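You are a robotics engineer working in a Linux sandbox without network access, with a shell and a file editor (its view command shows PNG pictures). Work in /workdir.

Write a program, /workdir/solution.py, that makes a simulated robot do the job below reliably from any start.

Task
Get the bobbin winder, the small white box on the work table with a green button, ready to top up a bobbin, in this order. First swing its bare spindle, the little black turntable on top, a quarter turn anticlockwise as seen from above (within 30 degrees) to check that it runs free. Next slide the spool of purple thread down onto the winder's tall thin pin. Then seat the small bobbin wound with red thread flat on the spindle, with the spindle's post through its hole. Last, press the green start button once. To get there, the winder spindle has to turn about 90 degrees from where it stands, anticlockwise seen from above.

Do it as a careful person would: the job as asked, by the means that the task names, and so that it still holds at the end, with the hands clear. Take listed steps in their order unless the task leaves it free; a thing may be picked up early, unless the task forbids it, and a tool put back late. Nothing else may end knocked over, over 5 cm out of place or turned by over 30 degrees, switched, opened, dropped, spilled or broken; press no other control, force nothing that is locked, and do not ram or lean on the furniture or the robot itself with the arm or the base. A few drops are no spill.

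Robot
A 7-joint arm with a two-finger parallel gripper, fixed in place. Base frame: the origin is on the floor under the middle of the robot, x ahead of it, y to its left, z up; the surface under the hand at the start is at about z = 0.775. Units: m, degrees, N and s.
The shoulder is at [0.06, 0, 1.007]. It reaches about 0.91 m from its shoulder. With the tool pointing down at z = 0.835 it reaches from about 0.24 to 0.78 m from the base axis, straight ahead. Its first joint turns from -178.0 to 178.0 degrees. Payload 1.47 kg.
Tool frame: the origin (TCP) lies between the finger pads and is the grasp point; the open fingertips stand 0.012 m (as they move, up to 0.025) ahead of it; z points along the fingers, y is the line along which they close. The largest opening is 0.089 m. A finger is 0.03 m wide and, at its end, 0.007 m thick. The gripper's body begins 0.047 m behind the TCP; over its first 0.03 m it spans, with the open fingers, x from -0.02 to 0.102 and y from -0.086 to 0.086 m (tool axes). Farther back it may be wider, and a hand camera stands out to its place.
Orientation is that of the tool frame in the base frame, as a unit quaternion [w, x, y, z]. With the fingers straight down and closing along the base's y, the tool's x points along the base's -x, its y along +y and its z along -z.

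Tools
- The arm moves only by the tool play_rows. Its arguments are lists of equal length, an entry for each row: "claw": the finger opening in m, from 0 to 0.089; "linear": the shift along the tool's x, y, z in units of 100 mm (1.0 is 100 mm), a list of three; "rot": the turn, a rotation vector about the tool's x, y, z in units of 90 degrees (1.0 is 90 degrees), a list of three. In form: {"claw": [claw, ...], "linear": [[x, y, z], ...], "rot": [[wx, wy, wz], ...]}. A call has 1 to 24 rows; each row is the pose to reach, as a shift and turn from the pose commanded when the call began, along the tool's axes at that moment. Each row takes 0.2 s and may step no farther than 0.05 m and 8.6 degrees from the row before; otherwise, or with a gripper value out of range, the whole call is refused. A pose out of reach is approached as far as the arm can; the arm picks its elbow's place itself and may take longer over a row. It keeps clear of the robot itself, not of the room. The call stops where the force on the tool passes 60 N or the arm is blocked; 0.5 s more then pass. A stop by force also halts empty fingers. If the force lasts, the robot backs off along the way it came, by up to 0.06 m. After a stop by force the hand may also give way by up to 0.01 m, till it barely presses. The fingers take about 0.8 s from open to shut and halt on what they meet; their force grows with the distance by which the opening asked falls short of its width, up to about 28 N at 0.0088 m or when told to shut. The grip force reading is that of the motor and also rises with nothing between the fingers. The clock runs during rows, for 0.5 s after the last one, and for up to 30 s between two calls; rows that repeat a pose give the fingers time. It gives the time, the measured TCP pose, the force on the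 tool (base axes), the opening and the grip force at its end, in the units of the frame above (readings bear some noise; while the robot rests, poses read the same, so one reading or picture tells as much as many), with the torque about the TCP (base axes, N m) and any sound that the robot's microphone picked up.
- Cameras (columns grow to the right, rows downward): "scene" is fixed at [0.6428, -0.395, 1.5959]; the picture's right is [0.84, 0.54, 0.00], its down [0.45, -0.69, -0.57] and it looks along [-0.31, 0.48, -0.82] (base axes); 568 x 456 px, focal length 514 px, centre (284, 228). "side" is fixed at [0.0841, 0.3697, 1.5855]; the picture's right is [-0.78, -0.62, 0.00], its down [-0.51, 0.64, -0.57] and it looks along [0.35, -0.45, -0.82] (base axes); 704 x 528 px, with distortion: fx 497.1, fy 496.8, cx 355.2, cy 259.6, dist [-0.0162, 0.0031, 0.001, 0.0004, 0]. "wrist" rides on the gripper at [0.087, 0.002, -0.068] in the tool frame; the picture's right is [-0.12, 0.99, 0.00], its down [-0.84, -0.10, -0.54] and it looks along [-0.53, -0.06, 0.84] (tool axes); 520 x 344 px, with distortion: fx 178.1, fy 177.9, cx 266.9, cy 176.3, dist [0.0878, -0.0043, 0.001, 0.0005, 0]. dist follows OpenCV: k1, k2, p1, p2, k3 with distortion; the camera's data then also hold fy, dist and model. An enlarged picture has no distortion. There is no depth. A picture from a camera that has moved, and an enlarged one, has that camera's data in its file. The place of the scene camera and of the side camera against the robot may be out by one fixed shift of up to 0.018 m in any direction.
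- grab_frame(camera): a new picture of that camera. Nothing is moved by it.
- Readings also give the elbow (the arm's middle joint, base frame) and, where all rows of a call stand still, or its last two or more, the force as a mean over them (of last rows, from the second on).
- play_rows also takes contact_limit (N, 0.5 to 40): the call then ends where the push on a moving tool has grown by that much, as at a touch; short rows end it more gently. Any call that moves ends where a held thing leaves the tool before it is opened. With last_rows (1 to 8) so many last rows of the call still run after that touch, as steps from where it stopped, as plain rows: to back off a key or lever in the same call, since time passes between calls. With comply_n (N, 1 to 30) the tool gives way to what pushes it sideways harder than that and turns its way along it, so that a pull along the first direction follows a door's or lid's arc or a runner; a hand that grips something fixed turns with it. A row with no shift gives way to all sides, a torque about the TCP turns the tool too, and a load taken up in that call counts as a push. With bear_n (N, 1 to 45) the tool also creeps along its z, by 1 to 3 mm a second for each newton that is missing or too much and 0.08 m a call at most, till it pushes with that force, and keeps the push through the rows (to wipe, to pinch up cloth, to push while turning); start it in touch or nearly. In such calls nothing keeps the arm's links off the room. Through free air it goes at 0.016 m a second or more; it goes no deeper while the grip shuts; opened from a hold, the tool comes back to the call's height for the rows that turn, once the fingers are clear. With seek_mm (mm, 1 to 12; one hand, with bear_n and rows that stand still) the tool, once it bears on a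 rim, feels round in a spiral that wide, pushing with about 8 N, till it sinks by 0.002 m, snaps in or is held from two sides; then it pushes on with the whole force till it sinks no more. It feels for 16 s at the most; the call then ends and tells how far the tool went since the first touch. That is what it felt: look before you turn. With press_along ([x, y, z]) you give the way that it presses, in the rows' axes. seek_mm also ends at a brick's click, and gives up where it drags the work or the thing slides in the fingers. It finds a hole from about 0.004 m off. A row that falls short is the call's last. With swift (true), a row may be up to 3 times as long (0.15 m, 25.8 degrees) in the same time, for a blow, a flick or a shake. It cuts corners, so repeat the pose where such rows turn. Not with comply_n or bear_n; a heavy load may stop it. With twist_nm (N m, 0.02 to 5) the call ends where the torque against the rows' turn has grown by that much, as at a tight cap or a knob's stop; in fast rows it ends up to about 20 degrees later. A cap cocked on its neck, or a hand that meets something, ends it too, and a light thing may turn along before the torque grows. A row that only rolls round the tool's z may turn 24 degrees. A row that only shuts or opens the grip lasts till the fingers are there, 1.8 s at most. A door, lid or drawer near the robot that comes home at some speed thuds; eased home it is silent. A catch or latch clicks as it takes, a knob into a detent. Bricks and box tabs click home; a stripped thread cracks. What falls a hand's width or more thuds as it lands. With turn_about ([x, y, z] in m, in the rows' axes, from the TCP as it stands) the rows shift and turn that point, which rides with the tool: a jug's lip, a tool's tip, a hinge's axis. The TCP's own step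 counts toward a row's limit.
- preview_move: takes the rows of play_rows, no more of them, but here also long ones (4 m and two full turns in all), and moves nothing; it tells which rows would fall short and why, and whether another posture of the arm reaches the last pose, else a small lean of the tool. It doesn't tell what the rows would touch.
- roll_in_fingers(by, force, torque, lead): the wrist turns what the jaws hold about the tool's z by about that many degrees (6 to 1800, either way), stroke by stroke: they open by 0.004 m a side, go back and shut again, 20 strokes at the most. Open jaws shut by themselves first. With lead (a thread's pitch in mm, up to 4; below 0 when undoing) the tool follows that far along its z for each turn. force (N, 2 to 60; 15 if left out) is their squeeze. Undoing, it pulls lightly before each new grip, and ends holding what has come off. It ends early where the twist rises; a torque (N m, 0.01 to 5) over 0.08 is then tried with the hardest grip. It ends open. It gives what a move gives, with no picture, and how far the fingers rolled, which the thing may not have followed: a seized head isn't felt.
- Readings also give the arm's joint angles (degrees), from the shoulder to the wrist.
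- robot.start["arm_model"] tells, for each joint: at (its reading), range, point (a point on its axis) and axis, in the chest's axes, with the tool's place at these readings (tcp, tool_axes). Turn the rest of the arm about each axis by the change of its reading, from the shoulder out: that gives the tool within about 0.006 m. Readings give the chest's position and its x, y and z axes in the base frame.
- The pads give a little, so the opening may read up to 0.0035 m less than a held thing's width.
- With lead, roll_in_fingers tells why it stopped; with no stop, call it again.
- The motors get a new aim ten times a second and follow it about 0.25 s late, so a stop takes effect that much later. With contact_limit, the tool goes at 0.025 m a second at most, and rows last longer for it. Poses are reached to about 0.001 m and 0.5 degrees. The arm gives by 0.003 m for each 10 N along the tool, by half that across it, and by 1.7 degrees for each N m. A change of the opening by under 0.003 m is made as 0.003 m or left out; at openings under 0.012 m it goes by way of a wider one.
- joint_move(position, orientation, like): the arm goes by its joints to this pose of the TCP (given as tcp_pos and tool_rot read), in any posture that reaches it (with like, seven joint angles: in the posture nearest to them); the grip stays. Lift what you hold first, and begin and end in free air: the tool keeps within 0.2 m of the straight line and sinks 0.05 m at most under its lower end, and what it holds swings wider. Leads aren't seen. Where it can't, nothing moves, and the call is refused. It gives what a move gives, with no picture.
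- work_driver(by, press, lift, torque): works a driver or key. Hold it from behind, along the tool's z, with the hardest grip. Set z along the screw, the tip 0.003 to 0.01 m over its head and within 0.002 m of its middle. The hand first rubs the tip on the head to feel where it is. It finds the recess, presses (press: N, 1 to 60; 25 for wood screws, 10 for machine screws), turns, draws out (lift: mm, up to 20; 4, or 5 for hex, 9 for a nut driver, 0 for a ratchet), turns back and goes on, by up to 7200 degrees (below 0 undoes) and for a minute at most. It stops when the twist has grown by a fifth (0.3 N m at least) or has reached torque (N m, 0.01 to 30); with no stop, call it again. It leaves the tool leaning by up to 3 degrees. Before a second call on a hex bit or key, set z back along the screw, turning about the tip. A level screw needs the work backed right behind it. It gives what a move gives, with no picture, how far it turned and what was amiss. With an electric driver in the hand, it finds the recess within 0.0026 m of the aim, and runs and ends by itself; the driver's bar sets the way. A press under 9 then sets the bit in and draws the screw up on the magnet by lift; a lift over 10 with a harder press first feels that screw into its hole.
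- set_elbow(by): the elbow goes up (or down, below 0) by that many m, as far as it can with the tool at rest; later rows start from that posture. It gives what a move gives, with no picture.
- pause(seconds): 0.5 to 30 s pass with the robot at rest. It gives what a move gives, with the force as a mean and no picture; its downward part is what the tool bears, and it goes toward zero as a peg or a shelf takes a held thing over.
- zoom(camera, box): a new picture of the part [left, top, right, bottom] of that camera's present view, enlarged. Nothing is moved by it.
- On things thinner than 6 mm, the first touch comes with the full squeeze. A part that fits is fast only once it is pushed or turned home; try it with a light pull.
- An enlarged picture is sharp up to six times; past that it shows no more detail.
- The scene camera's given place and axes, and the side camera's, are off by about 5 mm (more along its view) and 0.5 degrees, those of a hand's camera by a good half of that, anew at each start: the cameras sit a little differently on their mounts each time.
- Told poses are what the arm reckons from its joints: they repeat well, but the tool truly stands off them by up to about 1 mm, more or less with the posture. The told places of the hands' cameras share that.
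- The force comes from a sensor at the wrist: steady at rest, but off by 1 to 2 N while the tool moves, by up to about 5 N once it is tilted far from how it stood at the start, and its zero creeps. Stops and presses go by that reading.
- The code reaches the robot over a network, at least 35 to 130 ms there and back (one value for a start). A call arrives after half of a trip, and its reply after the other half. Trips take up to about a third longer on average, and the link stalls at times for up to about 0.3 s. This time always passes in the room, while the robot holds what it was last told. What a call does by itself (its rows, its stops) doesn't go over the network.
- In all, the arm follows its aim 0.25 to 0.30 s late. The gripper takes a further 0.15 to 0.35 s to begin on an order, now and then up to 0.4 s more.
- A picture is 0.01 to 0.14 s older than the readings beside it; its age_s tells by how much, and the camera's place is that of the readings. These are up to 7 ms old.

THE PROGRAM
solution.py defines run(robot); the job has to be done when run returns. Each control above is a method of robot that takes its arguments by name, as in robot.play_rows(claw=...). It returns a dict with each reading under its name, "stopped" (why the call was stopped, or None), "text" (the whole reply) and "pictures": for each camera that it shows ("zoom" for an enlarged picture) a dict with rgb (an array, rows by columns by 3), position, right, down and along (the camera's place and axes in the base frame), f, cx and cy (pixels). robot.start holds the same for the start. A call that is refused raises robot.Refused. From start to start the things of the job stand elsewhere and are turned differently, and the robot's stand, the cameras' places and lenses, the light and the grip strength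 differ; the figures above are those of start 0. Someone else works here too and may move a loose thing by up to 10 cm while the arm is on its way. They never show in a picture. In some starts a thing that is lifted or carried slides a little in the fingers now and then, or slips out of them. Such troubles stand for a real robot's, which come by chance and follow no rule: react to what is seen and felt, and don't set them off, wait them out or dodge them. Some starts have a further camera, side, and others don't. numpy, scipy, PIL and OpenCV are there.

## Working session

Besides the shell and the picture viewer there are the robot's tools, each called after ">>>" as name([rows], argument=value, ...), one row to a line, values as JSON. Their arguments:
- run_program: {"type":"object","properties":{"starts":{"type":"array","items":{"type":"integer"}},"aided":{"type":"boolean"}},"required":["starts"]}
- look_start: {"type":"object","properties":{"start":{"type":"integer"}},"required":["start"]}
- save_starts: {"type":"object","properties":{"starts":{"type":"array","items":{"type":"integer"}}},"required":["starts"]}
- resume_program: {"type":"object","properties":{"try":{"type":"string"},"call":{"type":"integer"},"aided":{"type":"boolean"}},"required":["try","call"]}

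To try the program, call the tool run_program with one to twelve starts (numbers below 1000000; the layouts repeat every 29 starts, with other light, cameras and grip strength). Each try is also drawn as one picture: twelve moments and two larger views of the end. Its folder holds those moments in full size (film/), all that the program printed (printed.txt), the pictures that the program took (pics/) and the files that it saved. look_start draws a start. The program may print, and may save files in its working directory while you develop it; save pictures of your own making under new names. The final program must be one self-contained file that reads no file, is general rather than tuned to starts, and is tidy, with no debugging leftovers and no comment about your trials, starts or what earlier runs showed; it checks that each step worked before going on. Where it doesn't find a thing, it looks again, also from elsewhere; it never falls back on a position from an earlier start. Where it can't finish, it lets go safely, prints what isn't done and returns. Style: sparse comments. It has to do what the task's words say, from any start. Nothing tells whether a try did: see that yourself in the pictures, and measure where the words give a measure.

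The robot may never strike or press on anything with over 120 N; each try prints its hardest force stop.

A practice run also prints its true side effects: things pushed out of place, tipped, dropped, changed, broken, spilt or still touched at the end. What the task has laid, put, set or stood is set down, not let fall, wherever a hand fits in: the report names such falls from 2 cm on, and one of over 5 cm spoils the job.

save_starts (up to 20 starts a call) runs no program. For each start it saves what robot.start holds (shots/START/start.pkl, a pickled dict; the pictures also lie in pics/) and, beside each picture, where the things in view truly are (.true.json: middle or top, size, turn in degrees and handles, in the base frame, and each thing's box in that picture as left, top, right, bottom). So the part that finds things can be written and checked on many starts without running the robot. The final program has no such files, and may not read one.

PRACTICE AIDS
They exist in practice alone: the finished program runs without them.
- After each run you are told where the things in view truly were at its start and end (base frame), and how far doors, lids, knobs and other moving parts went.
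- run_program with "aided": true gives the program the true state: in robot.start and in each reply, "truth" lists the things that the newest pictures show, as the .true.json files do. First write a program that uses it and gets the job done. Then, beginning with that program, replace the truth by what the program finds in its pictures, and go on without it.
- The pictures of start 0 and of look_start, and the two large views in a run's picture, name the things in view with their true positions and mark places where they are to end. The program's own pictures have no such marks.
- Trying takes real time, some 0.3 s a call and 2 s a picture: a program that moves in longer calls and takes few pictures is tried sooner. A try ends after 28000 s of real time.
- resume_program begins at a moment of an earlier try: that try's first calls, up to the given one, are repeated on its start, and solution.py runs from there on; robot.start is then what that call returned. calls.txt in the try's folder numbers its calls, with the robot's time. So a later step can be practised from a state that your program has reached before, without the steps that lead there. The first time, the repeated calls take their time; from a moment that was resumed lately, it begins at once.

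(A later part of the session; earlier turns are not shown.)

```bash
cd /workdir && cat src/b_motion.py
```

```text
# ---------------------------------------------------------------- moving

SHOULDER = np.array([0.06, 0.0, 1.007])
UPPER_ARM, FOREARM, WRIST, WRIST_OFFSET = 0.2977, 0.3512, 0.247, 0.076
TIP, FINGER_HALF_WIDTH, WIDEST = 0.0255, 0.015, 0.089
TWISTS = range(-150, 151, 15)

Option = namedtuple("Option", "cost poses opening")


class Held(namedtuple("Held", "part centre axis")):
    """A part between the fingers, in the tool's axes."""

    @property
    def up(self):
        return -self.axis if self.axis[2] > 0 else self.axis

    @property
    def foot(self):
        return self.centre - self.part.half * self.up

    @property
    def lean(self):
        """The tool's lean at which the part stands upright."""
        return bearing([-self.up[2], self.up[0]])


class Pose(namedtuple("Pose", "pos heading lean")):
    """A tool pose with level jaws: heading points to the camera's side, and lean lifts that side."""

    @classmethod
    def at(cls, point, twist, lean=0.0, offset=(0.0, 0.0, 0.0)):
        """The pose that puts the tool's point offset on point, headed twist away from the arm's direction."""
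        pose = cls(point, bearing(point - SHOULDER) + twist, lean)
        return pose.moved(-pose.rot @ offset)

    @property
    def rot(self):
        (x, y, _), (cos, sin, _) = towards(self.heading), towards(self.lean)
        return np.array([[x * cos, y, x * sin], [y * cos, -x, y * sin], [sin, 0.0, -cos]])

    def moved(self, shift):
        return self._replace(pos=self.pos + shift)

    def back(self, distance):
        return self.moved(-distance * self.rot[:, 2])

    def between(self, other, share):
        return Pose(*(mine + (theirs - mine) * share for mine, theirs in zip(self, other)))

    def way_to(self, other):
        """The length of a move, with turns counted as lengths."""
        return max(norm(other.pos - self.pos), 0.004 * np.hypot(other.heading - self.heading, other.lean - self.lean))


def twist_of(heading, point):
    return wrap(heading - bearing(point - SHOULDER))


class Arm:
    def __init__(self, robot):
        self.robot = robot
        self.claw = WIDEST
        self.held = None
        self.read(robot.start)

    def read(self, reply):
        self.reply = reply
        self.pos = np.array(reply["tcp_pos"])
        self.rot = Rotation.from_quat(np.roll(reply["tool_rot"], -1)).as_matrix()
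        self.width = reply["grip_width"]
        self.lift = reply.get("mean force", reply["wrist_force"])[2]
        roughly = bearing(self.pos - SHOULDER) - reply["joint angles"][6]
        self.pose = Pose(self.pos, roughly + wrap(bearing(self.rot[:, 1]) + 90 - roughly),
                         bearing([-self.rot[2, 2], self.rot[2, 0]]))
        if self.held and ("left the tool" in str(reply["stopped"]) or self.width < self.claw + 0.002):
            name, self.held = self.held.part.name, None
            raise Failed(f"the {name} slipped out of the fingers")

    def rows(self, poses, pos, rot):
        turns = [np.zeros(3)]
        for pose in poses:
            turn = Rotation.from_matrix(rot.T @ pose.rot).as_rotvec(degrees=True) / 90
            turns.append(min(turn, turn - 4 * unit(turn), key=lambda same: norm(same - turns[-1])))
        return {"claw": [self.claw] * len(poses), "linear": [((pose.pos - pos) @ rot * 10).tolist() for pose in poses],
                "rot": [turn.tolist() for turn in turns[1:]]}

    def can_follow(self, poses):
        stops = [self.pose] + poses
        rows = [a.between(b, share) for a, b in zip(stops, stops[1:])
                for share in np.linspace(0, 1, 2 + int(a.way_to(b) / 0.3))[1:]]
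        try:
            return "fall short" not in self.robot.preview_move(**self.rows(rows, self.pos, self.rot))["text"]
        except self.robot.Refused:
            return False

    def try_move(self, goal, stride=None, **options):
        """Move in a straight line, easing in and out; tells whether the arm got there."""
        stride = stride or (0.022 if self.held else 0.03)
        count = int(1.5 * self.pose.way_to(goal) / stride) + 2
        poses = [self.pose.between(goal, t * t * (3 - 2 * t)) for t in np.arange(1, count + 1) / count] + [goal]
        base = self.pos, self.rot
        for first in range(0, len(poses), 24):
            chunk = poses[first:first + 24]
            self.read(self.robot.play_rows(**self.rows(chunk, *base), **options))
            if self.reply["stopped"]:
                return False
            base = chunk[-1].pos, chunk[-1].rot
        return self.pose.way_to(goal) < 0.015

    def move(self, goal, stride=None, **options):
        if not self.try_move(goal, stride, **options):
            raise Failed(f"the arm did not get there ({self.reply['stopped'] or 'out of reach'})")

    def shift(self, *shifts):
        """Small shifts from the pose last commanded, which keeps up any push; then a rest."""
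        linear = [(shift @ self.rot * 10).tolist() for shift in shifts + shifts[-1:] * 2]
        self.read(self.robot.play_rows(claw=[self.claw] * len(linear), linear=linear, rot=[[0, 0, 0]] * len(linear)))

    def grip(self, opening):
        if abs(opening - self.claw) > 1e-4:
            self.claw = float(opening)
            self.shift(np.zeros(3))

    def raise_elbow(self):
        """Put an elbow that has drifted aside back over the line from shoulder to wrist."""
        aside = towards(bearing(self.pose.back(WRIST).pos - SHOULDER) + 90)
        if abs((self.reply["elbow"] - SHOULDER) @ aside) > 0.05 and abs(self.reply["joint angles"][6]) < 135:
            self.read(self.robot.set_elbow(by=0.2))

    def in_hand(self, fix):
        axis = fix.axis @ self.rot
        axis = unit(axis * ([0, 1, 0] if abs(axis[1]) > 0.7 else [1, 0, 1]))
        return Held(fix.part, (fix.centre - self.pos) @ self.rot * [1, 0, 1], axis)

    def settle(self, point, offset, tolerance, detour=0.0):
        """Bring the tool's point offset to point. The arm drops tiny steps, but not those made by a detour."""
        for attempt in range(14 if detour else 3):
            miss = point - self.pos - self.rot @ offset
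            if norm(miss[:2]) < tolerance * (1 + attempt / 12) and abs(miss[2]) < 0.001:
                break
            out = 0.75 * miss + detour * towards(self.pose.heading + 45 + 90 * attempt)
            self.shift(out, 0.75 * miss)


def hand_boxes(opening):
    """The hand as boxes in the tool's axes: their middles, half sizes and the gap that each should keep."""
    half = opening / 2
    x0, x1, y, z0, z1, gaps = np.array([(-FINGER_HALF_WIDTH, FINGER_HALF_WIDTH, half + 0.007, TIP - 0.016, TIP, 0.004),
                                        (-0.016, 0.016, half + 0.015, TIP - 0.04, TIP - 0.016, 0.005),
                                        (-0.018, 0.018, half + 0.034, -0.047, TIP - 0.04, 0.008),
                                        (-0.02, 0.02, 0.066 + 0.23 * opening, -0.09, -0.047, 0.012),
                                        (-0.062, 0.04, 0.058, -0.17, -0.07, 0.016),
                                        (0.04, 0.112, 0.03, -0.14, -0.05, 0.016),
                                        (-0.045, 0.045, 0.045, -0.29, -0.17, 0.022)]).T
    return np.stack([x0 + x1, 0 * y, z0 + z1], axis=1) / 2, np.stack([x1 - x0, 2 * y, z1 - z0], axis=1) / 2, gaps


def arm_links(pose):
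    """The axes of wrist and forearm with the elbow up, or None for a pose that the arm can hardly take."""
    along = pose.rot[:, 2]
    wrist = head = pose.back(WRIST).pos
    forearm = outward = unit((head - SHOULDER) * [1, 1, 0])
    for _ in range(3):
        hinge = unit(np.cross(forearm, along))
        wrist = head + WRIST_OFFSET * np.cross(hinge, along)
        line, reach = unit(wrist - SHOULDER), norm(wrist - SHOULDER)
        cosine = (reach ** 2 + FOREARM ** 2 - UPPER_ARM ** 2) / (2 * reach * FOREARM)
        cos, sin, _ = towards(np.degrees(np.arccos(min(1.0, cosine))) + 12.75)
        forearm = cos * line - sin * unit(UP - line[2] * line)
    if not 0.2 < reach < 0.64 or forearm @ along > 0.95 or hinge @ np.cross(UP, outward) < -0.5:
        return None
    return [(wrist - 0.04 * hinge, wrist + 0.04 * hinge), (wrist, wrist - 0.3 * forearm)]


def distance_to_line(points, one, other):
    share = np.clip((points - one) @ (other - one) / ((other - one) @ (other - one)), 0, 1)
    return norm(points - one - share[:, None] * (other - one), axis=1).min(initial=1.0)


def solidify(points, table, cell):
    """Thin the points out, and take all that isn't high up as solid down to the table."""
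    high = points[:, 2] > table + 0.23
    keys = np.round(points / cell).astype(int)
    keys[~high, 2] = 0
    order = np.argsort(-points[:, 2])
    kept = order[np.unique(keys[order], axis=0, return_index=True)[1]]
    below = (points[kept[~high[kept]]] - np.arange(0.015, 0.23, 0.015)[:, None, None] * UP).reshape(-1, 3)
    return np.concatenate([points[kept], below[below[:, 2] > table + 0.01]])


class Room:
    """What is in the hand's way: the table top and points on the things above it."""

    def __init__(self, table, points):
        self.table, self.points = table, points

    def without(self, fix):
        """The room less that part and whatever it stands on."""
        offsets = (self.points - fix.centre) * [1, 1, 0.6]
        along = offsets @ fix.axis
        across = norm(offsets - np.outer(along, fix.axis), axis=1)
        own = (np.abs(along) < fix.part.half + 0.005) & (across < fix.part.radius + 0.004)
        under = (self.points[:, 2] < fix.floor + 0.005) & (apart(self.points, fix.centre) < 0.06)
        return Room(self.table, self.points[~own & ~under])

    def hides(self, point, eye, beyond=0.0):
        return distance_to_line(self.points[apart(self.points, point) > beyond], eye, point) < 0.008

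    def clearance(self, pose, opening, held=None, margin=0.0):
        """The least gap round hand and arm, as a share of the gap that is wanted there."""
        links = arm_links(pose)
        if links is None:
            return 0.0
        middles, halves, gaps = hand_boxes(opening)
        if held:
            size = held.part.half * np.abs(held.axis) + held.part.radius * np.sqrt(1.0001 - held.axis ** 2)
            middles, halves, gaps = np.vstack([middles, held.centre]), np.vstack([halves, size]), np.append(gaps, 0.004)
        rot = pose.rot
        free = 2 * (pose.pos[2] + middles @ rot[2] - halves @ np.abs(rot[2]) - self.table)
        if not margin:
            free[0] = 1.0
        local = (self.points - pose.pos) @ rot
        local = local[(np.abs(local - [0.025, 0.0, -0.125]) < [0.135, 0.13, 0.22]).all(axis=1)]
        outside = np.maximum(np.abs(local[:, None] - middles) - halves, 0)
        free = np.minimum(free, np.sqrt(np.einsum("ijk,ijk->ij", outside, outside).min(axis=0, initial=1.0)))
        lowest = min(end[2] for link in links for end in link)
        tall = self.points[self.points[:, 2] > lowest - 0.11]
        round_arm = min(lowest - self.table, *(distance_to_line(tall, *link) for link in links)) - 0.052
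        return min((free / (gaps + margin)).min(), round_arm / (0.025 + margin))

    def ranked(self, options, held):
        """The options that have room, by their cost and their lack of room."""
        heap = [(option.cost, index, False) for index, option in enumerate(options)]
        heapq.heapify(heap)
        while heap:
            cost, index, checked = heapq.heappop(heap)
            if checked:
                yield options[index]
                continue
            room = 1.5
            for pose in reversed(options[index].poses):
                room = min(room, self.clearance(pose, options[index].opening, held)) if room > 0.3 else room
            if room > 0.3:
                heapq.heappush(heap, (cost + 3 * (1.5 / room - 1), index, True))

    def route(self, start, goal, opening, held):
        """A short free way with up to two corners, or None; a held part is kept low."""
        def room_at(pose):
            return self.clearance(pose, opening, held, margin=0.01)

        def free(i, j):
            if (i, j) not in known:
                count = int(stops[i].way_to(stops[j]) / 0.018) + 1
                spread = sorted(range(1, count), key=lambda k: -(k & -k))
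                known[i, j] = all(room_at(stops[i].between(stops[j], k / count)) >= need for k in spread)
            return known[i, j]

        def cost(a, b):
            height = (a.pos[2] + b.pos[2]) / 2 - self.table
            return (a.way_to(b) + norm(a.pos - b.pos) + 0.05 * (a is not b)) * (height if held else 1.0)

        need, known, stops = max(0.05, min(1.0, 0.85 * room_at(start), 0.85 * room_at(goal))), {}, [start, goal]
        if free(0, 1):
            return [goal]
        asides = [np.zeros(3)] + [0.11 * towards(bearing(goal.pos) + angle) for angle in range(0, 360, 90)]
        heights = (max(start.pos[2], goal.pos[2]), self.table + 0.22, self.table + 0.33, self.table + 0.45)
        for share, aside, z, end in itertools.product((0.0, 0.5, 1.0), asides, heights, (start, goal)):
            via = end._replace(pos=start.between(goal, share).pos * [1, 1, 0] + aside * (1 + (share == 0.5)) + z * UP)
            if abs(via.heading - bearing(via.pos - SHOULDER)) < 168 and room_at(via) >= need:
                stops.append(via)
        pairs = sorted(itertools.product(range(len(stops)), repeat=2), key=lambda pair: (
            cost(start, stops[pair[0]]) + cost(stops[pair[0]], stops[pair[1]]) + cost(stops[pair[1]], goal)))
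        for i, j in pairs:
            if free(0, i) and free(j, 1) and free(i, j):
                return [stops[k] for k in dict.fromkeys((i, j)) if k > 1] + [goal]
        return None
```

```bash
cd /workdir && cat src/c_job.py
```

```text
# ---------------------------------------------------------------- the job

ATTEMPTS = 12
SPARE, STAND_OFF, LIFT = 0.014, 0.065, 0.03
PECKS = (0, 1, -1, 1j, -1j, 0, 2, -2, 1.4 + 1.4j, -1.4 - 1.4j, 1.4 - 1.4j, -1.4 + 1.4j)


class Winder(namedtuple("Winder", "hub turn")):
    """The top of the spindle's disc, and how the winder is turned, as a complex factor."""

    def point(self, place, height):
        return self.hub + [(place * self.turn).real, (place * self.turn).imag, height]

    def best_heading(self, place):
        """The heading with which a hand over that place sees both spindle and button."""
        return np.angle((BUTTON_PLACE / 2 - place) * self.turn, deg=True)


def grasps(fix, room, heading, upright):
    """Ways to grip the part, near that heading; with upright, only those in which it can be stood up."""
    part, height = fix.part, fix.centre[2] - fix.floor
    sides = [(twist, 2 * part.radius) for twist in TWISTS]
    if fix.tilt > 8:
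        sides = [(twist_of(bearing(fix.axis) + turn, fix.centre), 2 * (part.half if turn % 180 else part.radius))
                 for turn in range(0, 360, 90 if fix.tilt > 70 and not upright else 180)]
    options = []
    for (twist, width), lean in itertools.product(sides, (0, 12, -12, 24, -24, 55, 45)):
        centred = Pose.at(fix.centre, twist, lean)
        standing = wrap(2 * (lean + bearing([fix.axis[2], fix.axis @ towards(centred.heading)]))) / 2 if upright else 0
        if abs(twist) > 162 or not -47 < standing < 68:
            continue
        cost = abs(wrap(centred.heading - heading)) / 240 + (abs(lean) + abs(standing)) / 20
        cost += 2 * room.hides(fix.centre, fix.centre + centred.rot @ [0.09, 0.0, -0.09])
        cost += 5 * (upright and part is SPOOL and fix.axis @ centred.rot[:, 2] > 0)
        cos, sin, _ = towards(lean)
        for aside, spare in itertools.product((0.0, -0.005, 0.005, -0.009, 0.009), (SPARE, SPARE / 2)):
            deepest = (height - 0.0015 - FINGER_HALF_WIDTH * abs(sin) - aside * sin) / cos
            for bite in {min(bite, deepest) for bite in (0.012, 0.002, -0.008)}:
                if bite > (-0.009 if height > 0.02 else 0.0015):
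                    pose = centred.moved(-centred.rot @ [aside, 0.0, TIP - bite])
                    options.append(Option(cost + 70 * abs(aside) - 60 * bite - 50 * spare,
                                          [pose.back(STAND_OFF), pose.back(STAND_OFF / 2), pose, pose.moved(LIFT * UP)],
                                          width + spare))
    return options


class Job:
    def __init__(self, robot):
        self.robot = robot
        self.arm = Arm(robot)
        self.eyes = Eyes(robot, self.arm)
        self.table, self.points = ROUGH_TABLE_HEIGHT, np.zeros((0, 3))
        self.winder, self.pin_place, self.calibrated = None, PIN_PLACE, False
        self.turned, self.seated, self.pressed = 0.0, [], False
        self.release = None

    # Getting about

    def room(self, working_at=None):
        """The obstacles, less the winder's own top round the place of work."""
        points = self.points
        if self.winder:
            pin = self.winder.point(self.pin_place, DECK)
            radius, top = (SPOOL.radius, 2 * SPOOL.half) if SPOOL in self.seated else (PIN_RADIUS, PIN_TOP - DECK)
            points = np.vstack([points] + [pin + circle(radius, z, 12)[0] for z in np.linspace(0, top, 5)])
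        if working_at is not None:
            points = points[(apart(points, working_at) > 0.038) | (points[:, 2] > self.winder.hub[2] + 0.08)]
        return Room(self.table, points)

    def go_to_best(self, options, room):
        """Go to the first pose of the best option that has a free way and is in reach."""
        arm = self.arm
        for option in itertools.islice(room.ranked(options, arm.held), 20):
            opening = arm.width if arm.held else min(arm.claw, option.opening)
            route = self.room().route(arm.pose, option.poses[0], opening, arm.held)
            if route and arm.can_follow(route + option.poses[1:]):
                arm.grip(min(arm.claw, opening))
                for pose in route:
                    arm.move(pose)
                if not arm.held:
                    arm.grip(option.opening)
                    arm.raise_elbow()
                return option
        raise Cramped("there is no room for the hand")

    def hover(self, point, height, heading, lean=0.0):
        """Go where the hand camera sees the point from the side, with about that heading."""
        room, options = self.room(), []
        for twist, aside, higher in itertools.product(TWISTS, (0.0, 0.05), (0.0, 0.05)):
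            pose = Pose.at(point, twist, lean, (-aside, 0.0, height + higher))
            hidden = room.hides(point, pose.pos + pose.rot @ self.eyes.lens_place, beyond=0.035)
            cost = abs(wrap(pose.heading - heading)) / 90 + 15 * (aside + higher) + 2 * hidden
            options.append(Option(cost, [pose, pose.moved(-0.015 * UP)], 0.04))
        self.go_to_best(options, room)

    def overlook(self, point):
        """Go high up, where the hand camera looks down at the point."""
        reach = np.clip(norm(point[:2]), 0.42, 0.52)
        lean = 32 + np.clip(bearing([0.56, norm(point[:2]) - reach]), -20, 0)
        station = Pose.at(towards(bearing(point)) * reach + (self.table + 0.56) * UP, 0, lean, self.eyes.lens_place)
        self.go_to_best([Option(0, [station], WIDEST)], self.room())
        return station

    def descend(self, pose, release):
        """Go down to the work by feel; release is the opening with which to come away."""
        self.release = release
        self.arm.move(pose, contact_limit=7)

    def withdraw(self):
        """Come away from the work: upward with a held part, else along the opened fingers."""
        arm = self.arm
        if arm.held:
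            arm.move(arm.pose.moved(LIFT * UP), 0.012)
        else:
            arm.grip(self.release)
            arm.move(arm.pose.back(STAND_OFF), 0.015)
        self.release = None

    def push_down(self, floor, force, step=0.0022):
        """Push down in short steps till the hand stalls or passes floor, then ease off; tells if anything clicked."""
        arm, clicked = self.arm, False
        arm.shift(np.zeros(3))
        rest, top = arm.lift, arm.pos[2]
        for _ in range(60):
            before = arm.pos[2]
            arm.shift(-UP * np.clip(min(top - before, before - floor) - 0.006, step, 3 * step))
            clicked |= "click" in str(arm.reply.get("heard"))
            enough = 4 if clicked else 6 if arm.held and arm.pos[2] < floor + 0.004 else force
            stalled = before - arm.pos[2] < 0.14 * step
            if arm.lift - rest > (enough if stalled else 46) or arm.pos[2] < floor or arm.reply["stopped"]:
                break
        for _ in range(20):
            if arm.held and arm.lift - rest > 2.5:
                arm.shift(UP * max(0.0012, 0.0003 * (arm.lift - rest)))
        return clicked

    def press_on(self, point, depth, force):
        """Press down on the point with shut fingers, by that depth at most; tells whether it clicked."""
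        poses = [Pose.at(point, twist, 0.0, (0.0, 0.0, TIP + 0.003)) for twist in TWISTS]
        options = [Option(abs(pose.heading - self.arm.pose.heading) / 90,
                          [pose.back(0.025), pose, pose.back(-0.003 - depth), pose.back(STAND_OFF)], 0.0)
                   for pose in poses]
        pose = self.go_to_best(options, self.room(point)).poses[1]
        self.arm.settle(pose.pos, np.array([0.0, 0.0, 0.025]), 0.001)
        self.descend(pose, 0.0)
        return self.push_down(point[2] + TIP - depth, force, 0.0012)

    # Finding things

    def survey(self, point):
        """Map the obstacles, finely round the point; returns a view of it from above."""
        station, wide, close = self.overlook(point), [], []
        for aside in [np.zeros(3)] + [0.065 * towards(station.heading + angle) for angle in (180, 90, 0, -90)]:
            self.arm.move(station.moved(aside))
            wide.append(self.eyes.whole())
            close.append(self.eyes.close_up(point, 0.13))
        if not all(close):
            raise Failed("the place is out of the hand camera's view")
        coarse, fine = stereo_points(wide, self.table, -0.1), stereo_points(close, self.table, self.table - 0.15)
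        coarse = coarse[coarse[:, 2] > self.table + np.where(apart(coarse, point) > 0.09, 0.022, 0.07)]
        tall = self.points[self.points[:, 2] > self.table + 0.13]
        self.points = np.vstack([solidify(np.vstack([coarse, tall]), self.table, 0.012),
                                 solidify(fine[fine[:, 2] > self.table + 0.007], self.table, 0.003)])
        return close[0]

    def search(self, part, near):
        """Cameras and places that may show the part: from here, in enlarged tiles, then from elsewhere."""
        grid = np.array([(x, y, near[2]) for x in np.arange(-0.2, 0.9, 0.22) for y in np.arange(-0.77, 0.8, 0.22)])
        tiles = sorted(grid[np.abs(norm(grid[:, :2], axis=1) - 0.53) < 0.33], key=lambda tile: apart(tile, near))[:11]
        for swing in (None, -55, 0, 55):
            if swing is not None:
                self.overlook(0.45 * towards(bearing(near) + swing))
            for tile, camera in itertools.product([None, near] + tiles, self.eyes.names):
                view = self.eyes.whole(camera) if tile is None else self.eyes.close_up(tile, 0.14, camera)
                for place in likely_places(view, part, near[2])[:3] if view else ():
                    yield camera, place

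    def see_winder(self, view, near, within):
        """Take the winder's place from its start button and its spindle, bare or not; tells whether both show."""
        button = view and locate(view, BUTTON, near, within)
        for mark in (DISC, BOBBIN) if button else ():
            spindle = locate(view, mark, button.at_height(near[2]), abs(BUTTON_PLACE), [UP])
            if not spindle:
                continue
            z = self.table - FOOT if self.calibrated else spindle.floor
            hub = spindle.at_height(z + mark.half) - mark.half * UP
            turn = complex(*(button.at_height(z + BUTTON_TOP) - hub)[:2]) / BUTTON_PLACE
            if abs(abs(turn) - 1) < 0.12:
                self.winder, self.table = Winder(hub, turn), z + FOOT
                return True
        return False

    def find_winder(self):
        near = self.winder.hub if self.winder else np.array([0.55, 0.0, self.table - FOOT])
        for camera, place in self.search(BUTTON, near):
            if self.see_winder(self.eyes.close_up(place, 0.08, camera), place, 0.02):
                place = self.winder.point(BUTTON_PLACE, BUTTON_TOP)
                self.see_winder(self.survey(place), place, 0.12)
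                return
        raise Hopeless("the winder is nowhere to be seen")

    def stand_over(self, place, height):
        """Hover over that place on the winder and sight the winder afresh; returns the place."""
        for aside in (0, 45, 0, -45, 0):
            point, middle = self.winder.point(place, height), self.winder.point(BUTTON_PLACE / 2, BUTTON_TOP)
            self.hover(point, 0.085, self.winder.best_heading(place) + aside)
            if any(self.see_winder(self.eyes.close_up(middle, radius), middle, radius) for radius in (0.05, 0.13)):
                if apart(self.winder.point(place, height), point) < 0.015:
                    return self.winder.point(place, height)
                self.survey(self.winder.point(BUTTON_PLACE, BUTTON_TOP))
            elif aside:
                self.find_winder()
        raise Failed("the winder doesn't show from close by")

    def calibrate(self):
        """View the spindle from all round, which gives its height and the hand camera's true pose."""
        hub, fixes, tools = self.stand_over(0, 0.0), [], []
        for twist, lean, height in ((-140, 0, 0.07), (-90, 25, 0.08), (-50, 0, 0.07), (0, 0, 0.16),
                                    (50, 0, 0.07), (90, 25, 0.08), (140, 0, 0.07)):
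            self.hover(hub, height, bearing(hub - SHOULDER) + twist, lean)
            fix = self.eyes.look_for(DISC, hub, 0.012)
            if fix:
                fixes.append(fix)
                tools.append(self.arm.rot)
            elif self.eyes.look_for(DISC, hub, 0.11):
                raise Failed("the winder is no longer where it was")
        if len(fixes) < 5:
            raise Failed("the spindle doesn't show from all round")
        self.eyes.mount, hub = solve_mount(fixes, tools)
        self.table, self.calibrated = hub[2] + FOOT, True

    def measure_pin(self):
        tip = self.stand_over(self.pin_place, PIN_TOP)
        foot, views = self.winder.point(self.pin_place, DECK), []
        for aside in (0, -70):
            self.hover(tip, 0.055, bearing(self.winder.hub - tip) + aside)
            views.append(self.eyes.close_up((foot + tip) / 2, 0.035))
        pin = locate_pin(views, foot)
        if pin is not None:
            self.pin_place = complex(*(pin - self.winder.hub)[:2]) / self.winder.turn

    def inspect(self, part, place, heading):
        """Find the part with the hand camera from close by."""
        for aside in (0, 110, -110):
            self.hover(place, 0.11, heading + aside)
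            fix = self.eyes.look_for(part, place, 0.04) or self.eyes.look_for(part, place, 0.12)
            fix = fix and self.eyes.look_for(part, fix.centre, 0.008)
            if fix and fix.match > 0.48:
                return fix
        return None

    def find(self, part, near, heading):
        """Find the loose part, with the obstacles round it mapped."""
        tried = []
        for camera, place in self.search(part, near * [1, 1, 0] + (self.table + part.half) * UP):
            fix = all(apart(place, other) > 0.02 for other in tried) and self.eyes.look_for(part, place, 0.02, camera)
            for _ in range(3 if fix else 0):
                place = fix.at_height(max(fix.centre[2], self.table + min(part.half, part.radius)))
                self.survey(place)
                fix = self.inspect(part, place, heading)
                if not fix:
                    tried.append(place)
                    self.overlook(0.45 * towards(bearing(place) - 55))
                    break
                if apart(fix.centre, place) < 0.04 and (apart(self.points, fix.centre) < part.radius + part.half).any():
                    return fix
        raise Hopeless(f"the {part.name} is nowhere to be seen")

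    def look_at_held(self):
        """See how the part sits in the fingers; tells whether it has slid."""
        arm, old = self.arm, self.arm.held
        axes = [arm.rot @ Rotation.from_euler("y", angle, degrees=True).apply(old.axis)
                for angle in sorted(range(-75, 91, 15), key=abs)]
        fix = self.eyes.look_for(old.part, arm.pos + arm.rot @ old.centre, 0.008, axes=axes,
                                 normal=arm.rot @ unit(self.eyes.lens_place - old.centre), depth=0.02)
        if not fix:
            return False
        new = arm.in_hand(fix)
        slid = norm(new.foot - old.foot) > 0.06 * old.part.radius or abs(new.lean - old.lean) > 3
        arm.held = new if slid else Held(old.part, (old.centre + new.centre) / 2, unit(old.axis + new.axis))
        return slid

    # Handling the parts

    def pick_up(self, fix, heading, upright=True):
        arm, part, room = self.arm, fix.part, self.room().without(fix)
        option = self.go_to_best(grasps(fix, room, heading, upright), room)
        pose = option.poses[2]
        for stand_off in (STAND_OFF, 0.0):
            seen = self.eyes.look_for(part, fix.centre, 0.008)
            if not seen or norm(seen.centre - fix.centre) > 0.006 or abs(seen.axis @ fix.axis) < 0.96:
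                raise Failed(f"the {part.name} is no longer where it was")
            pose, fix = pose.moved(seen.centre - fix.centre), seen
            if stand_off:
                arm.settle(pose.pos, np.array([0.0, 0.0, stand_off]), 0.0006, detour=0.003)
                self.descend(pose, option.opening)
        held = arm.in_hand(fix)
        width = 2 * (part.half if held.axis[1] else part.radius)
        arm.grip(width - 0.009)
        if abs(arm.width - width) > 0.004:
            raise Failed(f"the fingers missed the {part.name}")
        arm.held, self.points = held, Room(self.table, self.points).without(fix).points
        self.withdraw()

    def set_down(self):
        """Lower the held part till it rests on what is under it, and let go."""
        arm = self.arm
        self.release = arm.width + SPARE
        if arm.try_move(arm.pose.moved((self.table + 0.01 - arm.pos[2]) * UP), 0.004, contact_limit=4):
            raise Failed(f"there is nothing under the {arm.held.part.name}")
        arm.held = None
        self.withdraw()

    def set_aside(self, lean):
        """Set the held part down on a free spot before the winder; a lying one goes crosswise to the arm."""
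        room, held, options = self.room(), self.arm.held, []
        for nearer, swing in itertools.product((0.13, 0.18, 0.23), range(-12, 13, 6)):
            spot = (norm(self.winder.hub[:2]) - nearer) * towards(bearing(self.winder.hub) + swing)
            crowding = 0.2 / (apart(room.points, spot).min() + 0.001)
            for twist in TWISTS:
                pose = Pose.at(spot + (self.table + 0.04) * UP, twist, lean, held.centre)
                options.append(Option(crowding + 2 * abs(pose.rot @ held.axis @ unit(spot))
                                      + abs(pose.heading - self.arm.pose.heading) / 360, [pose], self.arm.width + SPARE))
        self.go_to_best(options, room)
        self.set_down()

    def line_up(self, point, tolerance):
        """Hold the part upright with the middle of its underside at the point."""
        arm = self.arm
        for _ in range(5):
            lean = arm.held.lean if abs(arm.held.lean) > 2 else 0.0
            pose = Pose.at(point, arm.pose.heading - bearing(point - SHOULDER), lean, arm.held.foot)
            if arm.pose.way_to(pose) < 0.006 or arm.try_move(pose, contact_limit=5):
                arm.settle(point, arm.held.foot, tolerance, detour=0.003)
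                if not self.look_at_held():
                    return
            arm.shift(0.006 * UP)
            self.look_at_held()
        raise Failed(f"the {arm.held.part.name} can't be lined up")

    def peg_of(self, part):
        """The place of its peg on the winder, and the heights of the peg's top and foot."""
        return (self.pin_place, PIN_TOP, DECK) if part is SPOOL else (0, POST_TOP, 0.0)

    def slide_on(self):
        """Put the held part over its peg, push it down and let go."""
        arm, part = self.arm, self.arm.held.part
        place, top, foot = self.peg_of(part)
        tip, options = self.stand_over(place, top), []
        self.look_at_held()
        for twist in TWISTS:
            home = Pose.at(self.winder.point(place, foot), twist, arm.held.lean, arm.held.foot)
            options.append(Option(abs(home.heading - arm.pose.heading) / 90,
                                  [home.moved((top - foot + 0.02) * UP), home, home.back(STAND_OFF)], arm.width + SPARE))
        self.release = self.go_to_best(options, self.room(tip)).opening
        play = part.rings[0][0] - PIN_RADIUS
        for index, peck in enumerate(PECKS):
            aim = tip + play * abs(peck) * towards(arm.pose.heading + np.angle(peck, deg=True))
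            self.line_up(aim + 0.003 * UP, 0.35 * play)
            touch = (tip - arm.rot @ arm.held.foot)[2]
            self.push_down(touch - (top - foot) - 0.003, 30 if index and not peck else 10)
            if arm.pos[2] < touch - 0.003:
                arm.held = None
                self.withdraw()
                return
            arm.shift((touch + 0.003 - arm.pos[2]) * UP)
        raise Failed(f"the {part.name} doesn't go over its peg")

    def gap_under(self, fix):
        """How far the part sits above the foot of its peg, or None if it isn't on the peg."""
        if not fix:
            return None
        place, top, foot = self.peg_of(fix.part)
        seat = self.winder.point(place, foot + fix.part.half)
        gap = fix.centre[2] - seat[2]
        return gap if apart(fix.centre, seat) < 0.005 and fix.tilt < 8 and gap < top - foot - 0.0015 else None

    def look_at_seat(self, part):
        place, _, foot = self.peg_of(part)
        seat = self.winder.point(place, foot + part.half)
        return self.eyes.look_for(part, seat, 0.015) or self.inspect(part, seat, self.arm.pose.heading)

    # The steps

    def turn_spindle(self, attempt):
        arm = self.arm
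        if not attempt:
            arm.try_move(arm.pose.moved((self.table + 0.42 - arm.pos[2]) * UP))
        if not self.calibrated:
            self.find_winder()
            self.calibrate()
            self.measure_pin()
        hub, grip, options = self.stand_over(0, 0.0), np.array([0.0, 0.0, TIP + 0.0035]), []
        for twist in range(TWISTS[0], TWISTS[-1] - 89, 15):
            sweep = [Pose.at(hub, twist + angle, 0.0, grip) for angle in range(0, 91, 18)]
            options.append(Option(abs(sweep[0].heading - arm.pose.heading) / 180,
                                  [sweep[0].back(0.03), *sweep, sweep[-1].back(STAND_OFF)], 0.03))
        self.descend(self.go_to_best(options, self.room(hub)).poses[1], 0.03)
        disc = self.eyes.look_for(DISC, hub, 0.008)
        if not disc or apart(disc.at_height(hub[2]), hub) > 0.005:
            raise Failed("the spindle is not between the fingers")
        arm.settle(disc.at_height(hub[2]), grip, 0.0004, detour=0.003)
        arm.grip(0.0)
        if not 0.002 < arm.width < 0.008:
            raise Failed("the fingers missed the spindle's post")
        before = arm.pose
        arm.try_move(before._replace(heading=before.heading + 90 - self.turned), twist_nm=0.3)
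        self.turned += arm.pose.heading - before.heading
        self.withdraw()
        if abs(self.turned - 90) > 10:
            raise Failed("the spindle doesn't run free")

    def put_on(self, part, attempt):
        place, _, foot = self.peg_of(part)
        heading = self.winder.best_heading(place) + (0, 0, 100, -100)[attempt % 4]
        fix = self.find(part, self.arm.pos if attempt else 0.7 * self.winder.hub, heading)
        if fix.floor > self.table + 0.035:
            self.stand_over(0, POST_TOP)
        if self.gap_under(fix) is None:
            try:
                self.pick_up(fix, heading)
            except Cramped:
                self.pick_up(fix, heading, upright=False)
                self.set_aside(self.arm.pose.lean)
                raise Failed(f"the {part.name} lay badly and was moved into the open") from None
            self.slide_on()
            fix = self.look_at_seat(part)
        gap = self.gap_under(fix)
        if gap is not None and gap > 0.0015:
            self.press_on(self.winder.point(place, foot + gap + 2 * part.half), gap + 0.003, 20 + 8 * min(attempt, 3))
            self.withdraw()
            gap = self.gap_under(self.look_at_seat(part))
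        if gap is None or gap > 0.002:
            raise Failed(f"the {part.name} is not down on its seat")
        self.seated.append(part)

    def press_start(self, attempt):
        if not self.pressed:
            self.stand_over(0, POST_TOP)
            self.pressed = self.press_on(self.winder.point(BUTTON_PLACE, BUTTON_TOP), 0.007, 44)
            self.withdraw()
        if not self.pressed:
            raise Hopeless("the start button gave no click")

    def recover(self):
        """Come away from the work with empty fingers, and let what has fallen come to rest."""
        arm, troubles = self.arm, (Failed, self.robot.Refused)
        with suppress(*troubles):
            if self.release is not None:
                self.withdraw()
            if arm.held:
                self.set_aside(arm.held.lean if abs(arm.held.lean - arm.pose.lean) < 45 else arm.pose.lean)
        with suppress(*troubles):
            if arm.held:
                self.set_down()
        with suppress(*troubles):
            arm.read(self.robot.pause(seconds=3))

    def do(self, name, step):
        for attempt in range(ATTEMPTS):
            try:
                step(attempt)
                return True
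            except (Failed, self.robot.Refused) as trouble:
                print(f"Trying to {name}: {trouble}.")
                self.recover()
                if isinstance(trouble, Hopeless) or self.arm.held:
                    break
        return False


def run(robot):
    job = Job(robot)
    steps = {"turn the spindle": job.turn_spindle,
             "slide the spool onto the pin": lambda attempt: job.put_on(SPOOL, attempt),
             "seat the bobbin": lambda attempt: job.put_on(BOBBIN, attempt),
             "press the start button": job.press_start}
    left = list(itertools.dropwhile(lambda name: job.do(name, steps[name]), steps))
    with suppress(Failed, robot.Refused):
        job.overlook(job.arm.pos)
    print(f"Not done: {', '.join(left)}." if left else "The winder is ready and started.")
```

```bash
cd /workdir && cat src/z_trace.py && cat tv.sh && cat sub.py && ls runs
```

```text
# ---- development tracing (not part of the final program)
import pickle, time, traceback, sys
np.set_printoptions(suppress=True, linewidth=220, precision=1)
_T = {'depth': 0, 'job': None, 'truth': {}, 'n': 0, 'calls': 0, 'log': [], 'draw': {}, 'lines': [], 'cases': [], 'views': {}}


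def _fmt(v):
    if isinstance(v, Fix):
        name = {'purple': 'thread spool', 'red': 'wound bobbin', 'dark': 'winder bobbin seat'}.get(v.part.colour)
        t = _T['truth'].get(name)
        err = f" err{(v.centre - t.get('centre', t.get('top'))) * 1000}" if t else ''
        return f"Fix({v.part.colour} {v.centre * 1000} tilt {v.tilt * np.sign(v.axis[2]):.1f} m{v.match:.2f} #{getattr(v.view, 'n', '')}{err})"
    if isinstance(v, Part): return v.colour
    if isinstance(v, Pose): return f"Pose({v.pos * 1000} h{v.heading:.0f} l{v.lean:.1f})"
    if isinstance(v, Held): return f"Held({np.round(v.centre * 1000, 2).tolist()} {v.lean:.1f})"
    if isinstance(v, Option): return f"Opt({v.cost:.2f} {_fmt(v.poses[0])} w{v.opening * 1000:.0f})"
    if isinstance(v, View): return f"#{getattr(v, 'n', '')}"
    if isinstance(v, np.ndarray): return str(v * 1000) if v.size < 8 else f"arr{v.shape}"
    if isinstance(v, float): return f"{v:.4g}"
    if isinstance(v, complex): return f"{v:.4f}"
    if isinstance(v, (list, tuple)): return '[' + ', '.join(map(_fmt, v)) + ']' if len(v) < 5 else f"list{len(v)}"
    if isinstance(v, (Room, Job, Arm, Eyes, dict)): return ''
    return str(v)


def _say(*a):
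    _T['lines'].append(f"{_T['calls']:4d} " + ' ' * _T['depth'] + ' '.join(map(str, a)))


_print = print


def print(*a):
    _print(*a); _T['lines'].append(' '.join(map(str, a)))


def _trace(owner, name, enter=False, extra=None):
    old = owner[name] if isinstance(owner, dict) else getattr(owner, name, None)
    if old is None: return

    def new(*a, **k):
        args = ' '.join(filter(None, map(_fmt, a))); t = time.process_time()
        if enter: _say('>', name, args)
        _T['depth'] += 1
        try:
            r = old(*a, **k)
        finally:
            _T['depth'] -= 1
        t = time.process_time() - t
        if not enter or r is not None or extra:
            _say('<' if enter else '-', name, '' if enter else args, '=', _fmt(r), extra(r, *a) if extra else '', f"({t:.0f}s)" if t > 2 else '')
        return r
    owner.__setitem__(name, new) if isinstance(owner, dict) else setattr(owner, name, new)


def _drawn(r, view, *a):
    if r and hasattr(view, 'n'):
        im = _T['draw'][view.n]; fr = frame_about(r.axis); P = outline(r.part, (view.pos - r.centre) @ fr)[0]
        for u in view.project(P @ fr.T + r.centre)[::2]: cv2.circle(im, (int(u[0] * 16), int(u[1] * 16)), 8, (0, 255, 255), -1, cv2.LINE_AA, 4)
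    return ''


for _n in 'find_winder survey stand_over calibrate measure_pin turn_spindle inspect find pick_up slide_on line_up press_on put_on press_start recover look_at_seat push_down set_aside set_down'.split():
    _trace(Job, _n, True)
_trace(Job, 'go_to_best', extra=lambda r, s, o, room: f"clear {min(room.clearance(p, r.opening, s.arm.held) for p in r.poses):.2f} j{np.round(s.arm.reply['joint angles']).astype(int)} t{s.arm.reply['time']}")
_trace(Job, 'see_winder', extra=lambda r, s, *a: r and f"{np.round(s.winder.hub * 1000, 2).tolist()} {abs(s.winder.turn):.4f} {np.angle(s.winder.turn, deg=True):.2f} pin {s.pin_place:.4f}")
_trace(Job, 'look_at_held', extra=lambda r, s: _fmt(s.arm.held))
_trace(Arm, 'in_hand', extra=lambda r, s, f: f"y {((f.centre - s.pos) @ s.rot)[1] * 1000:.2f}")
_trace(Arm, 'settle', extra=lambda r, s, p, o, *a: np.round((p - s.pos - s.rot @ o) * 1000, 2).tolist())
_old_locate = locate


def locate(view, part, near, within, axes=None, **k):
    r = _old_locate(view, part, near, within, axes, **k); _, n, cam, pic, cast, mount, pos, rot = _T['views'][view.n]
    t = _T['truth'].get({'purple': 'thread spool', 'red': 'wound bobbin', 'dark': 'winder bobbin seat'}.get(part.colour))
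    _T['cases'].append(dict(n=n, colour=part.colour, near=near, within=within, kw=dict(k, axes=axes), old=r and r.centre, held='depth' in k, cam=cam, pic=pic, cast=cast,
                            mount=mount, pos=pos, rot=rot, truth=t and np.array(t.get('centre', t.get('top')))))
    return r


_trace(globals(), 'locate', extra=_drawn)
_trace(globals(), 'locate_pin'); _trace(globals(), 'solve_mount')
_old_route, _old_view, _old_shift, _old_survey = Room.route, Eyes.view, Arm.shift, Job.survey


def _route(s, *a):
    t = time.process_time(); r = _old_route(s, *a)
    if not r or len(r) > 1: _say('- route', _fmt(a[0]), _fmt(r), f"{time.process_time() - t:.1f}s")
    return r


def _view(s, camera, picture):
    v = _old_view(s, camera, picture); _T['n'] += 1; v.n = _T['n']; _T['draw'][v.n] = v.rgb[:, :, ::-1].copy()
    _T['log'].append(('view', v.n, camera, dict(picture, rgb=cv2.imencode('.png', picture['rgb'])[1]), v.cast, s.mount, s.arm.pos, s.arm.rot))
    _T['views'][v.n] = _T['log'][-1]
    return v


def _shift(s, *a):
    _old_shift(s, *a)
    if sys._getframe(1).f_code.co_name in ('push_down', 'grip', 'ease_off'):
        _say('.', f"{a[0][2] * 1000:.1f}", s.pos * 1000, np.array(s.reply.get('mean force', s.reply['wrist_force'])), s.width, s.reply.get('heard', ''))


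def _survey(s, point):
    r = _old_survey(s, point); _T['log'].append(('cloud', _T['calls'], point, s.table, s.points.astype(np.float32))); return r


Room.route, Eyes.view, Arm.shift, Job.survey = _route, _view, _shift, _survey


class _Robot:
    def __init__(s, r): s.r, s.start, s.Refused = r, r.start, r.Refused

    def __getattr__(s, name):
        def call(**k):
            _T['calls'] += 1; d = getattr(s.r, name)(**k); seen = {}
            for t in d.get('truth') or []:
                if t['name'] != 'thread spool' or abs(max(t.get('size', [0])) - .054) < .01: seen.setdefault(t['name'], t)
            _T['truth'].update(seen)
            now = (_T['truth'].get('winder spindle', {}).get('now', 0), _T['truth'].get('winder bobbin seat', {}).get('yaw'))
            if now != _T.get('now') and now[1] is not None: _T['now'] = now; _say('~ spindle', *now, 'bobbin', _T['truth'].get('wound bobbin', {}).get('yaw'), d.get('moment'))
            if d.get('stopped') or d.get('heard'): _say('!', name, d.get('stopped'), d.get('heard'), d.get('tcp_pos'), d.get('wrist_force'))
            if name == 'preview_move' and 'short' in d['text']: _say('!', d['text'][:150])
            if 'tcp_pos' in d: _T['log'].append(('arm', _T['calls'], {x: d[x] for x in d if x not in ('pictures', 'text', 'truth')}))
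            return d
        return call


_old_run = run


def run(robot):
    try:
        _old_run(_Robot(robot))
    except Exception:
        traceback.print_exc(file=sys.stdout)
    _T['log'].append(('start', robot.start))
    pickle.dump(_T['log'], open('log.pkl', 'wb'))
    pickle.dump({n: cv2.imencode('.jpg', im)[1] for n, im in _T['draw'].items()}, open('drawn.pkl', 'wb'))
    pickle.dump(_T['cases'], open('cases.pkl', 'wb'))
    print('END calls', _T['calls'], 'pictures', _T['n'])
    open('trace.txt', 'w').write('\n'.join(_T['lines']))
# condensed trace: tv.sh RUN FROM TO
sed -n "${2:-1},${3:-\$}p" /workdir/runs/$1/trace.txt | cut -c1-200 | grep -v "in_hand\|green\| \. [-0-9]\|route\|< inspect\|< find\|> inspect\|> find\|survey\|stand_over\|go_to_best\|settle\|dark\|< look_at_seat\|< push_down" | sed 's/ \+/ /g; s/list[0-9]* //; s/Fix(\(purple\|red\) /(/'
def sub(f,*pairs):
    s=open(f).read()
    for a,b in pairs:
        assert a in s,a
        s=s.replace(a,b)
    open(f,'w').write(s)
002_start0
003_start0
004_start0
005_start0
006_start11
006_start3
008_start1
009_start1
010_start1
011_start0
011_start10
011_start11
011_start2
012_start3
012_start4
012_start5
012_start6
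012_start7
012_start8
013_start12
013_start13
013_start14
013_start4
013_start9
```

```bash
cd /workdir && for r in 012_start4 013_start9 013_start12; do echo == $r; n=$(grep -n "> push_down" runs/$r/trace.txt | tail -2 | head -1 | cut -d: -f1); sed -n "$((n-3)),$((n+26))p" runs/$r/trace.txt | cut -c1-170; done
```

```text
== 012_start4
 194     - locate #69 red [638.  -82.3 808.3] 0.008 = Fix(red [637.9 -82.7 808.7] tilt 0.2 m0.83 #69 err[0.9 0.3 0.7])  
 194     - in_hand Fix(red [637.9 -82.7 808.7] tilt 0.2 m0.83 #69 err[0.9 0.3 0.7]) = Held([-0.87, -0.0, 21.05] -0.1) y -0.34 
 194    - look_at_held  = False Held([-1.02, -0.0, 21.28] -0.0) 
 194   > push_down 0.8131 10
 195    . 0.0 [637.1 -83.1 829.9] [-0.7  0.1 -0.5] 0.0205 
 196    . -2.2 [636.9 -83.3 828. ] [-0.4 -0.2 -0.3] 0.0205 
 197    . -2.2 [637.2 -83.3 826.7] [-0.2 -0.1  1.1] 0.0205 
 198    . -2.2 [637.7 -83.1 825.9] [-1.1  0.5  3.8] 0.0205 
 199    . -2.2 [637.8 -83.2 825.3] [-0.2  0.3  5.3] 0.0205 
 200    . -2.2 [637.7 -83.  824.2] [-1.2  0.7  7.6] 0.0205 
 201    . -2.2 [637.6 -83.1 822.7] [-1.5  0.4  8.3] 0.0205 
 202    . -2.2 [637.6 -83.  820.4] [-1.3  0.3  8.1] 0.0205 
 203    . -2.2 [637.8 -83.1 818. ] [-2.4  1.3  8.3] 0.0205 
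 204    . -2.2 [637.7 -83.  816. ] [-1.7  0.8  8.2] 0.0205 
 205    . -2.2 [637.8 -83.1 815.8] [-5.6  1.8 12.8] 0.0205 
 206    . 4.0 [637.7 -83.  815.7] [-0.2  0.4  5.7] 0.0205 
 207    . 1.8 [637.7 -83.  815.8] [2.  0.1 2.3] 0.0205 
 208    . 1.2 [637.7 -83.1 815.8] [1.8 1.2 1.8] 0.0205 
 208   < push_down  = False  
 209   . 0.0 [637.2 -83.6 814.8] [0.7 0.3 0.3] 0.0343 
 210  > look_at_seat red
 211   - locate #70 red [637.9 -82.4 794.8] 0.015 = Fix(red [638.1 -82.7 794.7] tilt 0.2 m0.82 #70 err[0.1 0.3 0.7])  
 211  < look_at_seat  = Fix(red [638.1 -82.7 794.7] tilt 0.2 m0.82 #70 err[0.1 0.3 0.7])  
 211 > press_start 0
 211  > stand_over 0 0.011
 214    . 0.0 [638.2 -82.5 884.5] [-0.3 -0.3 -0.3] 0.0405 
 214   - go_to_best list84 = Opt(0.04 Pose([637.9 -82.4 884.9] h-128 l0.0) w40) clear 4.25 j[-14  26   7  95  -4  58 123] t324.8 
 215    - locate #71 green [ 623.1 -104.1  791.9] 0.05 = Fix(green [ 608.2 -126.2  793.6] tilt 0.0 m0.86 #71)  
 215    - locate #71 dark [ 608.6 -125.9  791.9] 0.05248 [[   0.    0. 1000.]] = None  
 215    - locate #71 red [ 608.6 -125.9  791.9] 0.05248 [[   0.    0. 1000.]] = Fix(red [638.4 -82.5 794.7] tilt 0.6 m0.73 #71 err[0.4 0.5 0.7])  
== 013_start9
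 182     - locate #65 red [449.9 504.2 814.7] 0.008 = Fix(red [450.  503.9 814.6] tilt 0.3 m0.78 #65 err[ 0.  -0.1 -1.4])  
 182     - in_hand Fix(red [450.  503.9 814.6] tilt 0.3 m0.78 #65 err[ 0.  -0.1 -1.4]) = Held([0.4, -0.0, 21.86] 0.3) y -0.09 
 182    - look_at_held  = False Held([0.28, -0.0, 21.82] 0.4) 
 182   > push_down 0.8191 10
 183    . 0.0 [450.  504.4 836.4] [ 0.3  0.1 -0.4] 0.0205 
 184    . -2.2 [450.  504.6 834.2] [ 0.4  0.  -0.6] 0.0205 
 185    ~ spindle 90.7 -131.0 bobbin -28.0 [0.02, 0.06, -0.02]
 185    . -2.2 [449.8 504.6 832.3] [ 0.5  0.3 -0.3] 0.0205 
 186    ~ spindle 88.6 -131.0 bobbin -28.0 [0.03, 0.05, -0.02]
 186    . -2.2 [449.9 504.9 830.1] [ 0.1 -0.1  1.1] 0.0205 
 187    ~ spindle 88.5 -131.0 bobbin -28.0 [0.0, 0.05, -0.02]
 187    . -2.2 [449.9 504.9 827.7] [-0.  -0.   1.8] 0.0205 
 188    . -2.6 [449.9 505.  825.3] [0.1 0.  1.7] 0.0205 
 189    ~ spindle 90.6 -131.0 bobbin -28.0 [0.02, 0.1, -0.02]
 189    . -2.2 [450.3 504.9 822.8] [-1.1  0.4  1.7] 0.0205 
 190    ~ spindle 92.0 -131.0 bobbin -28.0 [0.01, 0.07, -0.02]
 190    . -2.2 [449.8 504.8 821.5] [-0.5  0.3  1.8] 0.0205 
 191    ~ spindle 92.1 -131.0 bobbin -28.0 [-0.02, 0.06, -0.03]
 191    . -2.2 [449.8 504.9 821.4] [-1.6 -1.4  5.2] 0.0205 
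 192    ~ spindle 92.3 -131.0 bobbin -28.0 [-0.06, 0.06, -0.02]
 192    . -2.2 [449.9 504.9 821.4] [-2.7 -2.7  8.1] 0.0205 
 193    ~ spindle 92.4 -131.0 bobbin -28.0 [-0.01, 0.03, -0.02]
 193    . 2.6 [449.9 505.  821.4] [-1.7 -1.4  5.2] 0.0205 
 194    . 1.7 [449.9 505.  821.4] [-0.5  0.   2.4] 0.0205 
 195    . 1.2 [449.9 504.9 821.4] [0.2 0.6 0.4] 0.0205 
 195   < push_down  = False  
 196   . 0.0 [449.9 505.  821.5] [ 0.3  0.1 -0.2] 0.034 
 197  > look_at_seat red
 198   - locate #66 red [449.8 504.4 800.2] 0.015 = Fix(red [450.1 504.3 799.8] tilt 0.3 m0.81 #66 err[ 0.1  0.3 -1.2])  
 198  < look_at_seat  = Fix(red [450.1 504.3 799.8] tilt 0.3 m0.81 #66 err[ 0.1  0.3 -1.2])  
== 013_start12
 200     - locate #66 red [498.1 492.5 806.7] 0.008 = Fix(red [497.9 492.3 806.6] tilt 0.2 m0.80 #66 err[-0.1 -0.7  1.6])  
 200     - in_hand Fix(red [497.9 492.3 806.6] tilt 0.2 m0.80 #66 err[-0.1 -0.7  1.6]) = Held([4.79, 0.0, 17.86] -0.1) y 0.23 
 200    - look_at_held  = False Held([4.69, 0.0, 17.77] -0.1) 
 200   > push_down 0.8067 10
 201    . 0.0 [497.8 497.  824.4] [0.3 0.2 0.1] 0.0201 
 202    . -2.2 [497.5 496.9 821.6] [-0.1  0.1  0.1] 0.0201 
 203    . -2.2 [497.8 497.2 820.1] [-0.  -0.2  1.6] 0.0201 
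 204    ~ spindle 90.0 -129.0 bobbin -44.0 [-0.03, 0.01, 0.01]
 204    . -2.2 [497.9 497.  818.4] [-0.1 -0.8  3. ] 0.0201 
 205    ~ spindle 90.1 -129.0 bobbin -44.0 [-0.05, 0.0, 0.01]
 205    . -2.2 [498.1 497.2 817. ] [-0.4 -0.9  3.4] 0.0201 
 206    . -2.2 [498.1 497.  814.1] [-0.3 -0.3  3.2] 0.0201 
 207    . -2.2 [497.9 496.9 812.2] [-0.3 -0.3  3.5] 0.0201 
 208    . -2.2 [498.  497.  810.6] [-0.2 -0.4  4.1] 0.0201 
 209    ~ spindle 90.0 -129.0 bobbin -44.0 [-0.1, 0.06, 0.01]
 209    . -2.2 [498.1 497.  810.6] [-1.3 -1.7  7. ] 0.0201 
 210    . 2.1 [498.1 497.  810.6] [-0.3 -0.4  4.5] 0.0201 
 211    . 1.3 [498.1 497.  810.6] [0.3 0.4 2.9] 0.0201 
 212    . 1.2 [498.1 497.  810.6] [0.8 1.  0.9] 0.0201 
 212   < push_down  = False  
 213   ~ spindle 90.1 -129.0 bobbin -44.0 [-0.04, -0.04, 0.01]
 213   . 0.0 [498.1 497.  810.6] [0.1 0.5 0.2] 0.0343 
 214  > look_at_seat red
 215   - locate #67 red [498.1 492.4 792. ] 0.015 = Fix(red [498.2 492.1 793.3] tilt 0.1 m0.83 #67 err[ 0.2 -0.9  1.3])  
 215  < look_at_seat  = Fix(red [498.2 492.1 793.3] tilt 0.1 m0.83 #67 err[ 0.2 -0.9  1.3])  
 215 > press_start 0
 215  > stand_over 0 0.011
 218    . 0.0 [498.3 492.2 881.8] [0.1 0.1 0. ] 0.0405 
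 218   - go_to_best list84 = Opt(0.02 Pose([498.1 492.4 882.1] h-72 l0.0) w40) clear 4.37 j[ 38  44  16  70 -12  68 126] t342.0 
 219    - locate #68 green [507.1 467.6 789.1] 0.05 = Fix(green [516.4 442.3 791.5] tilt 0.0 m0.84 #68)  
```

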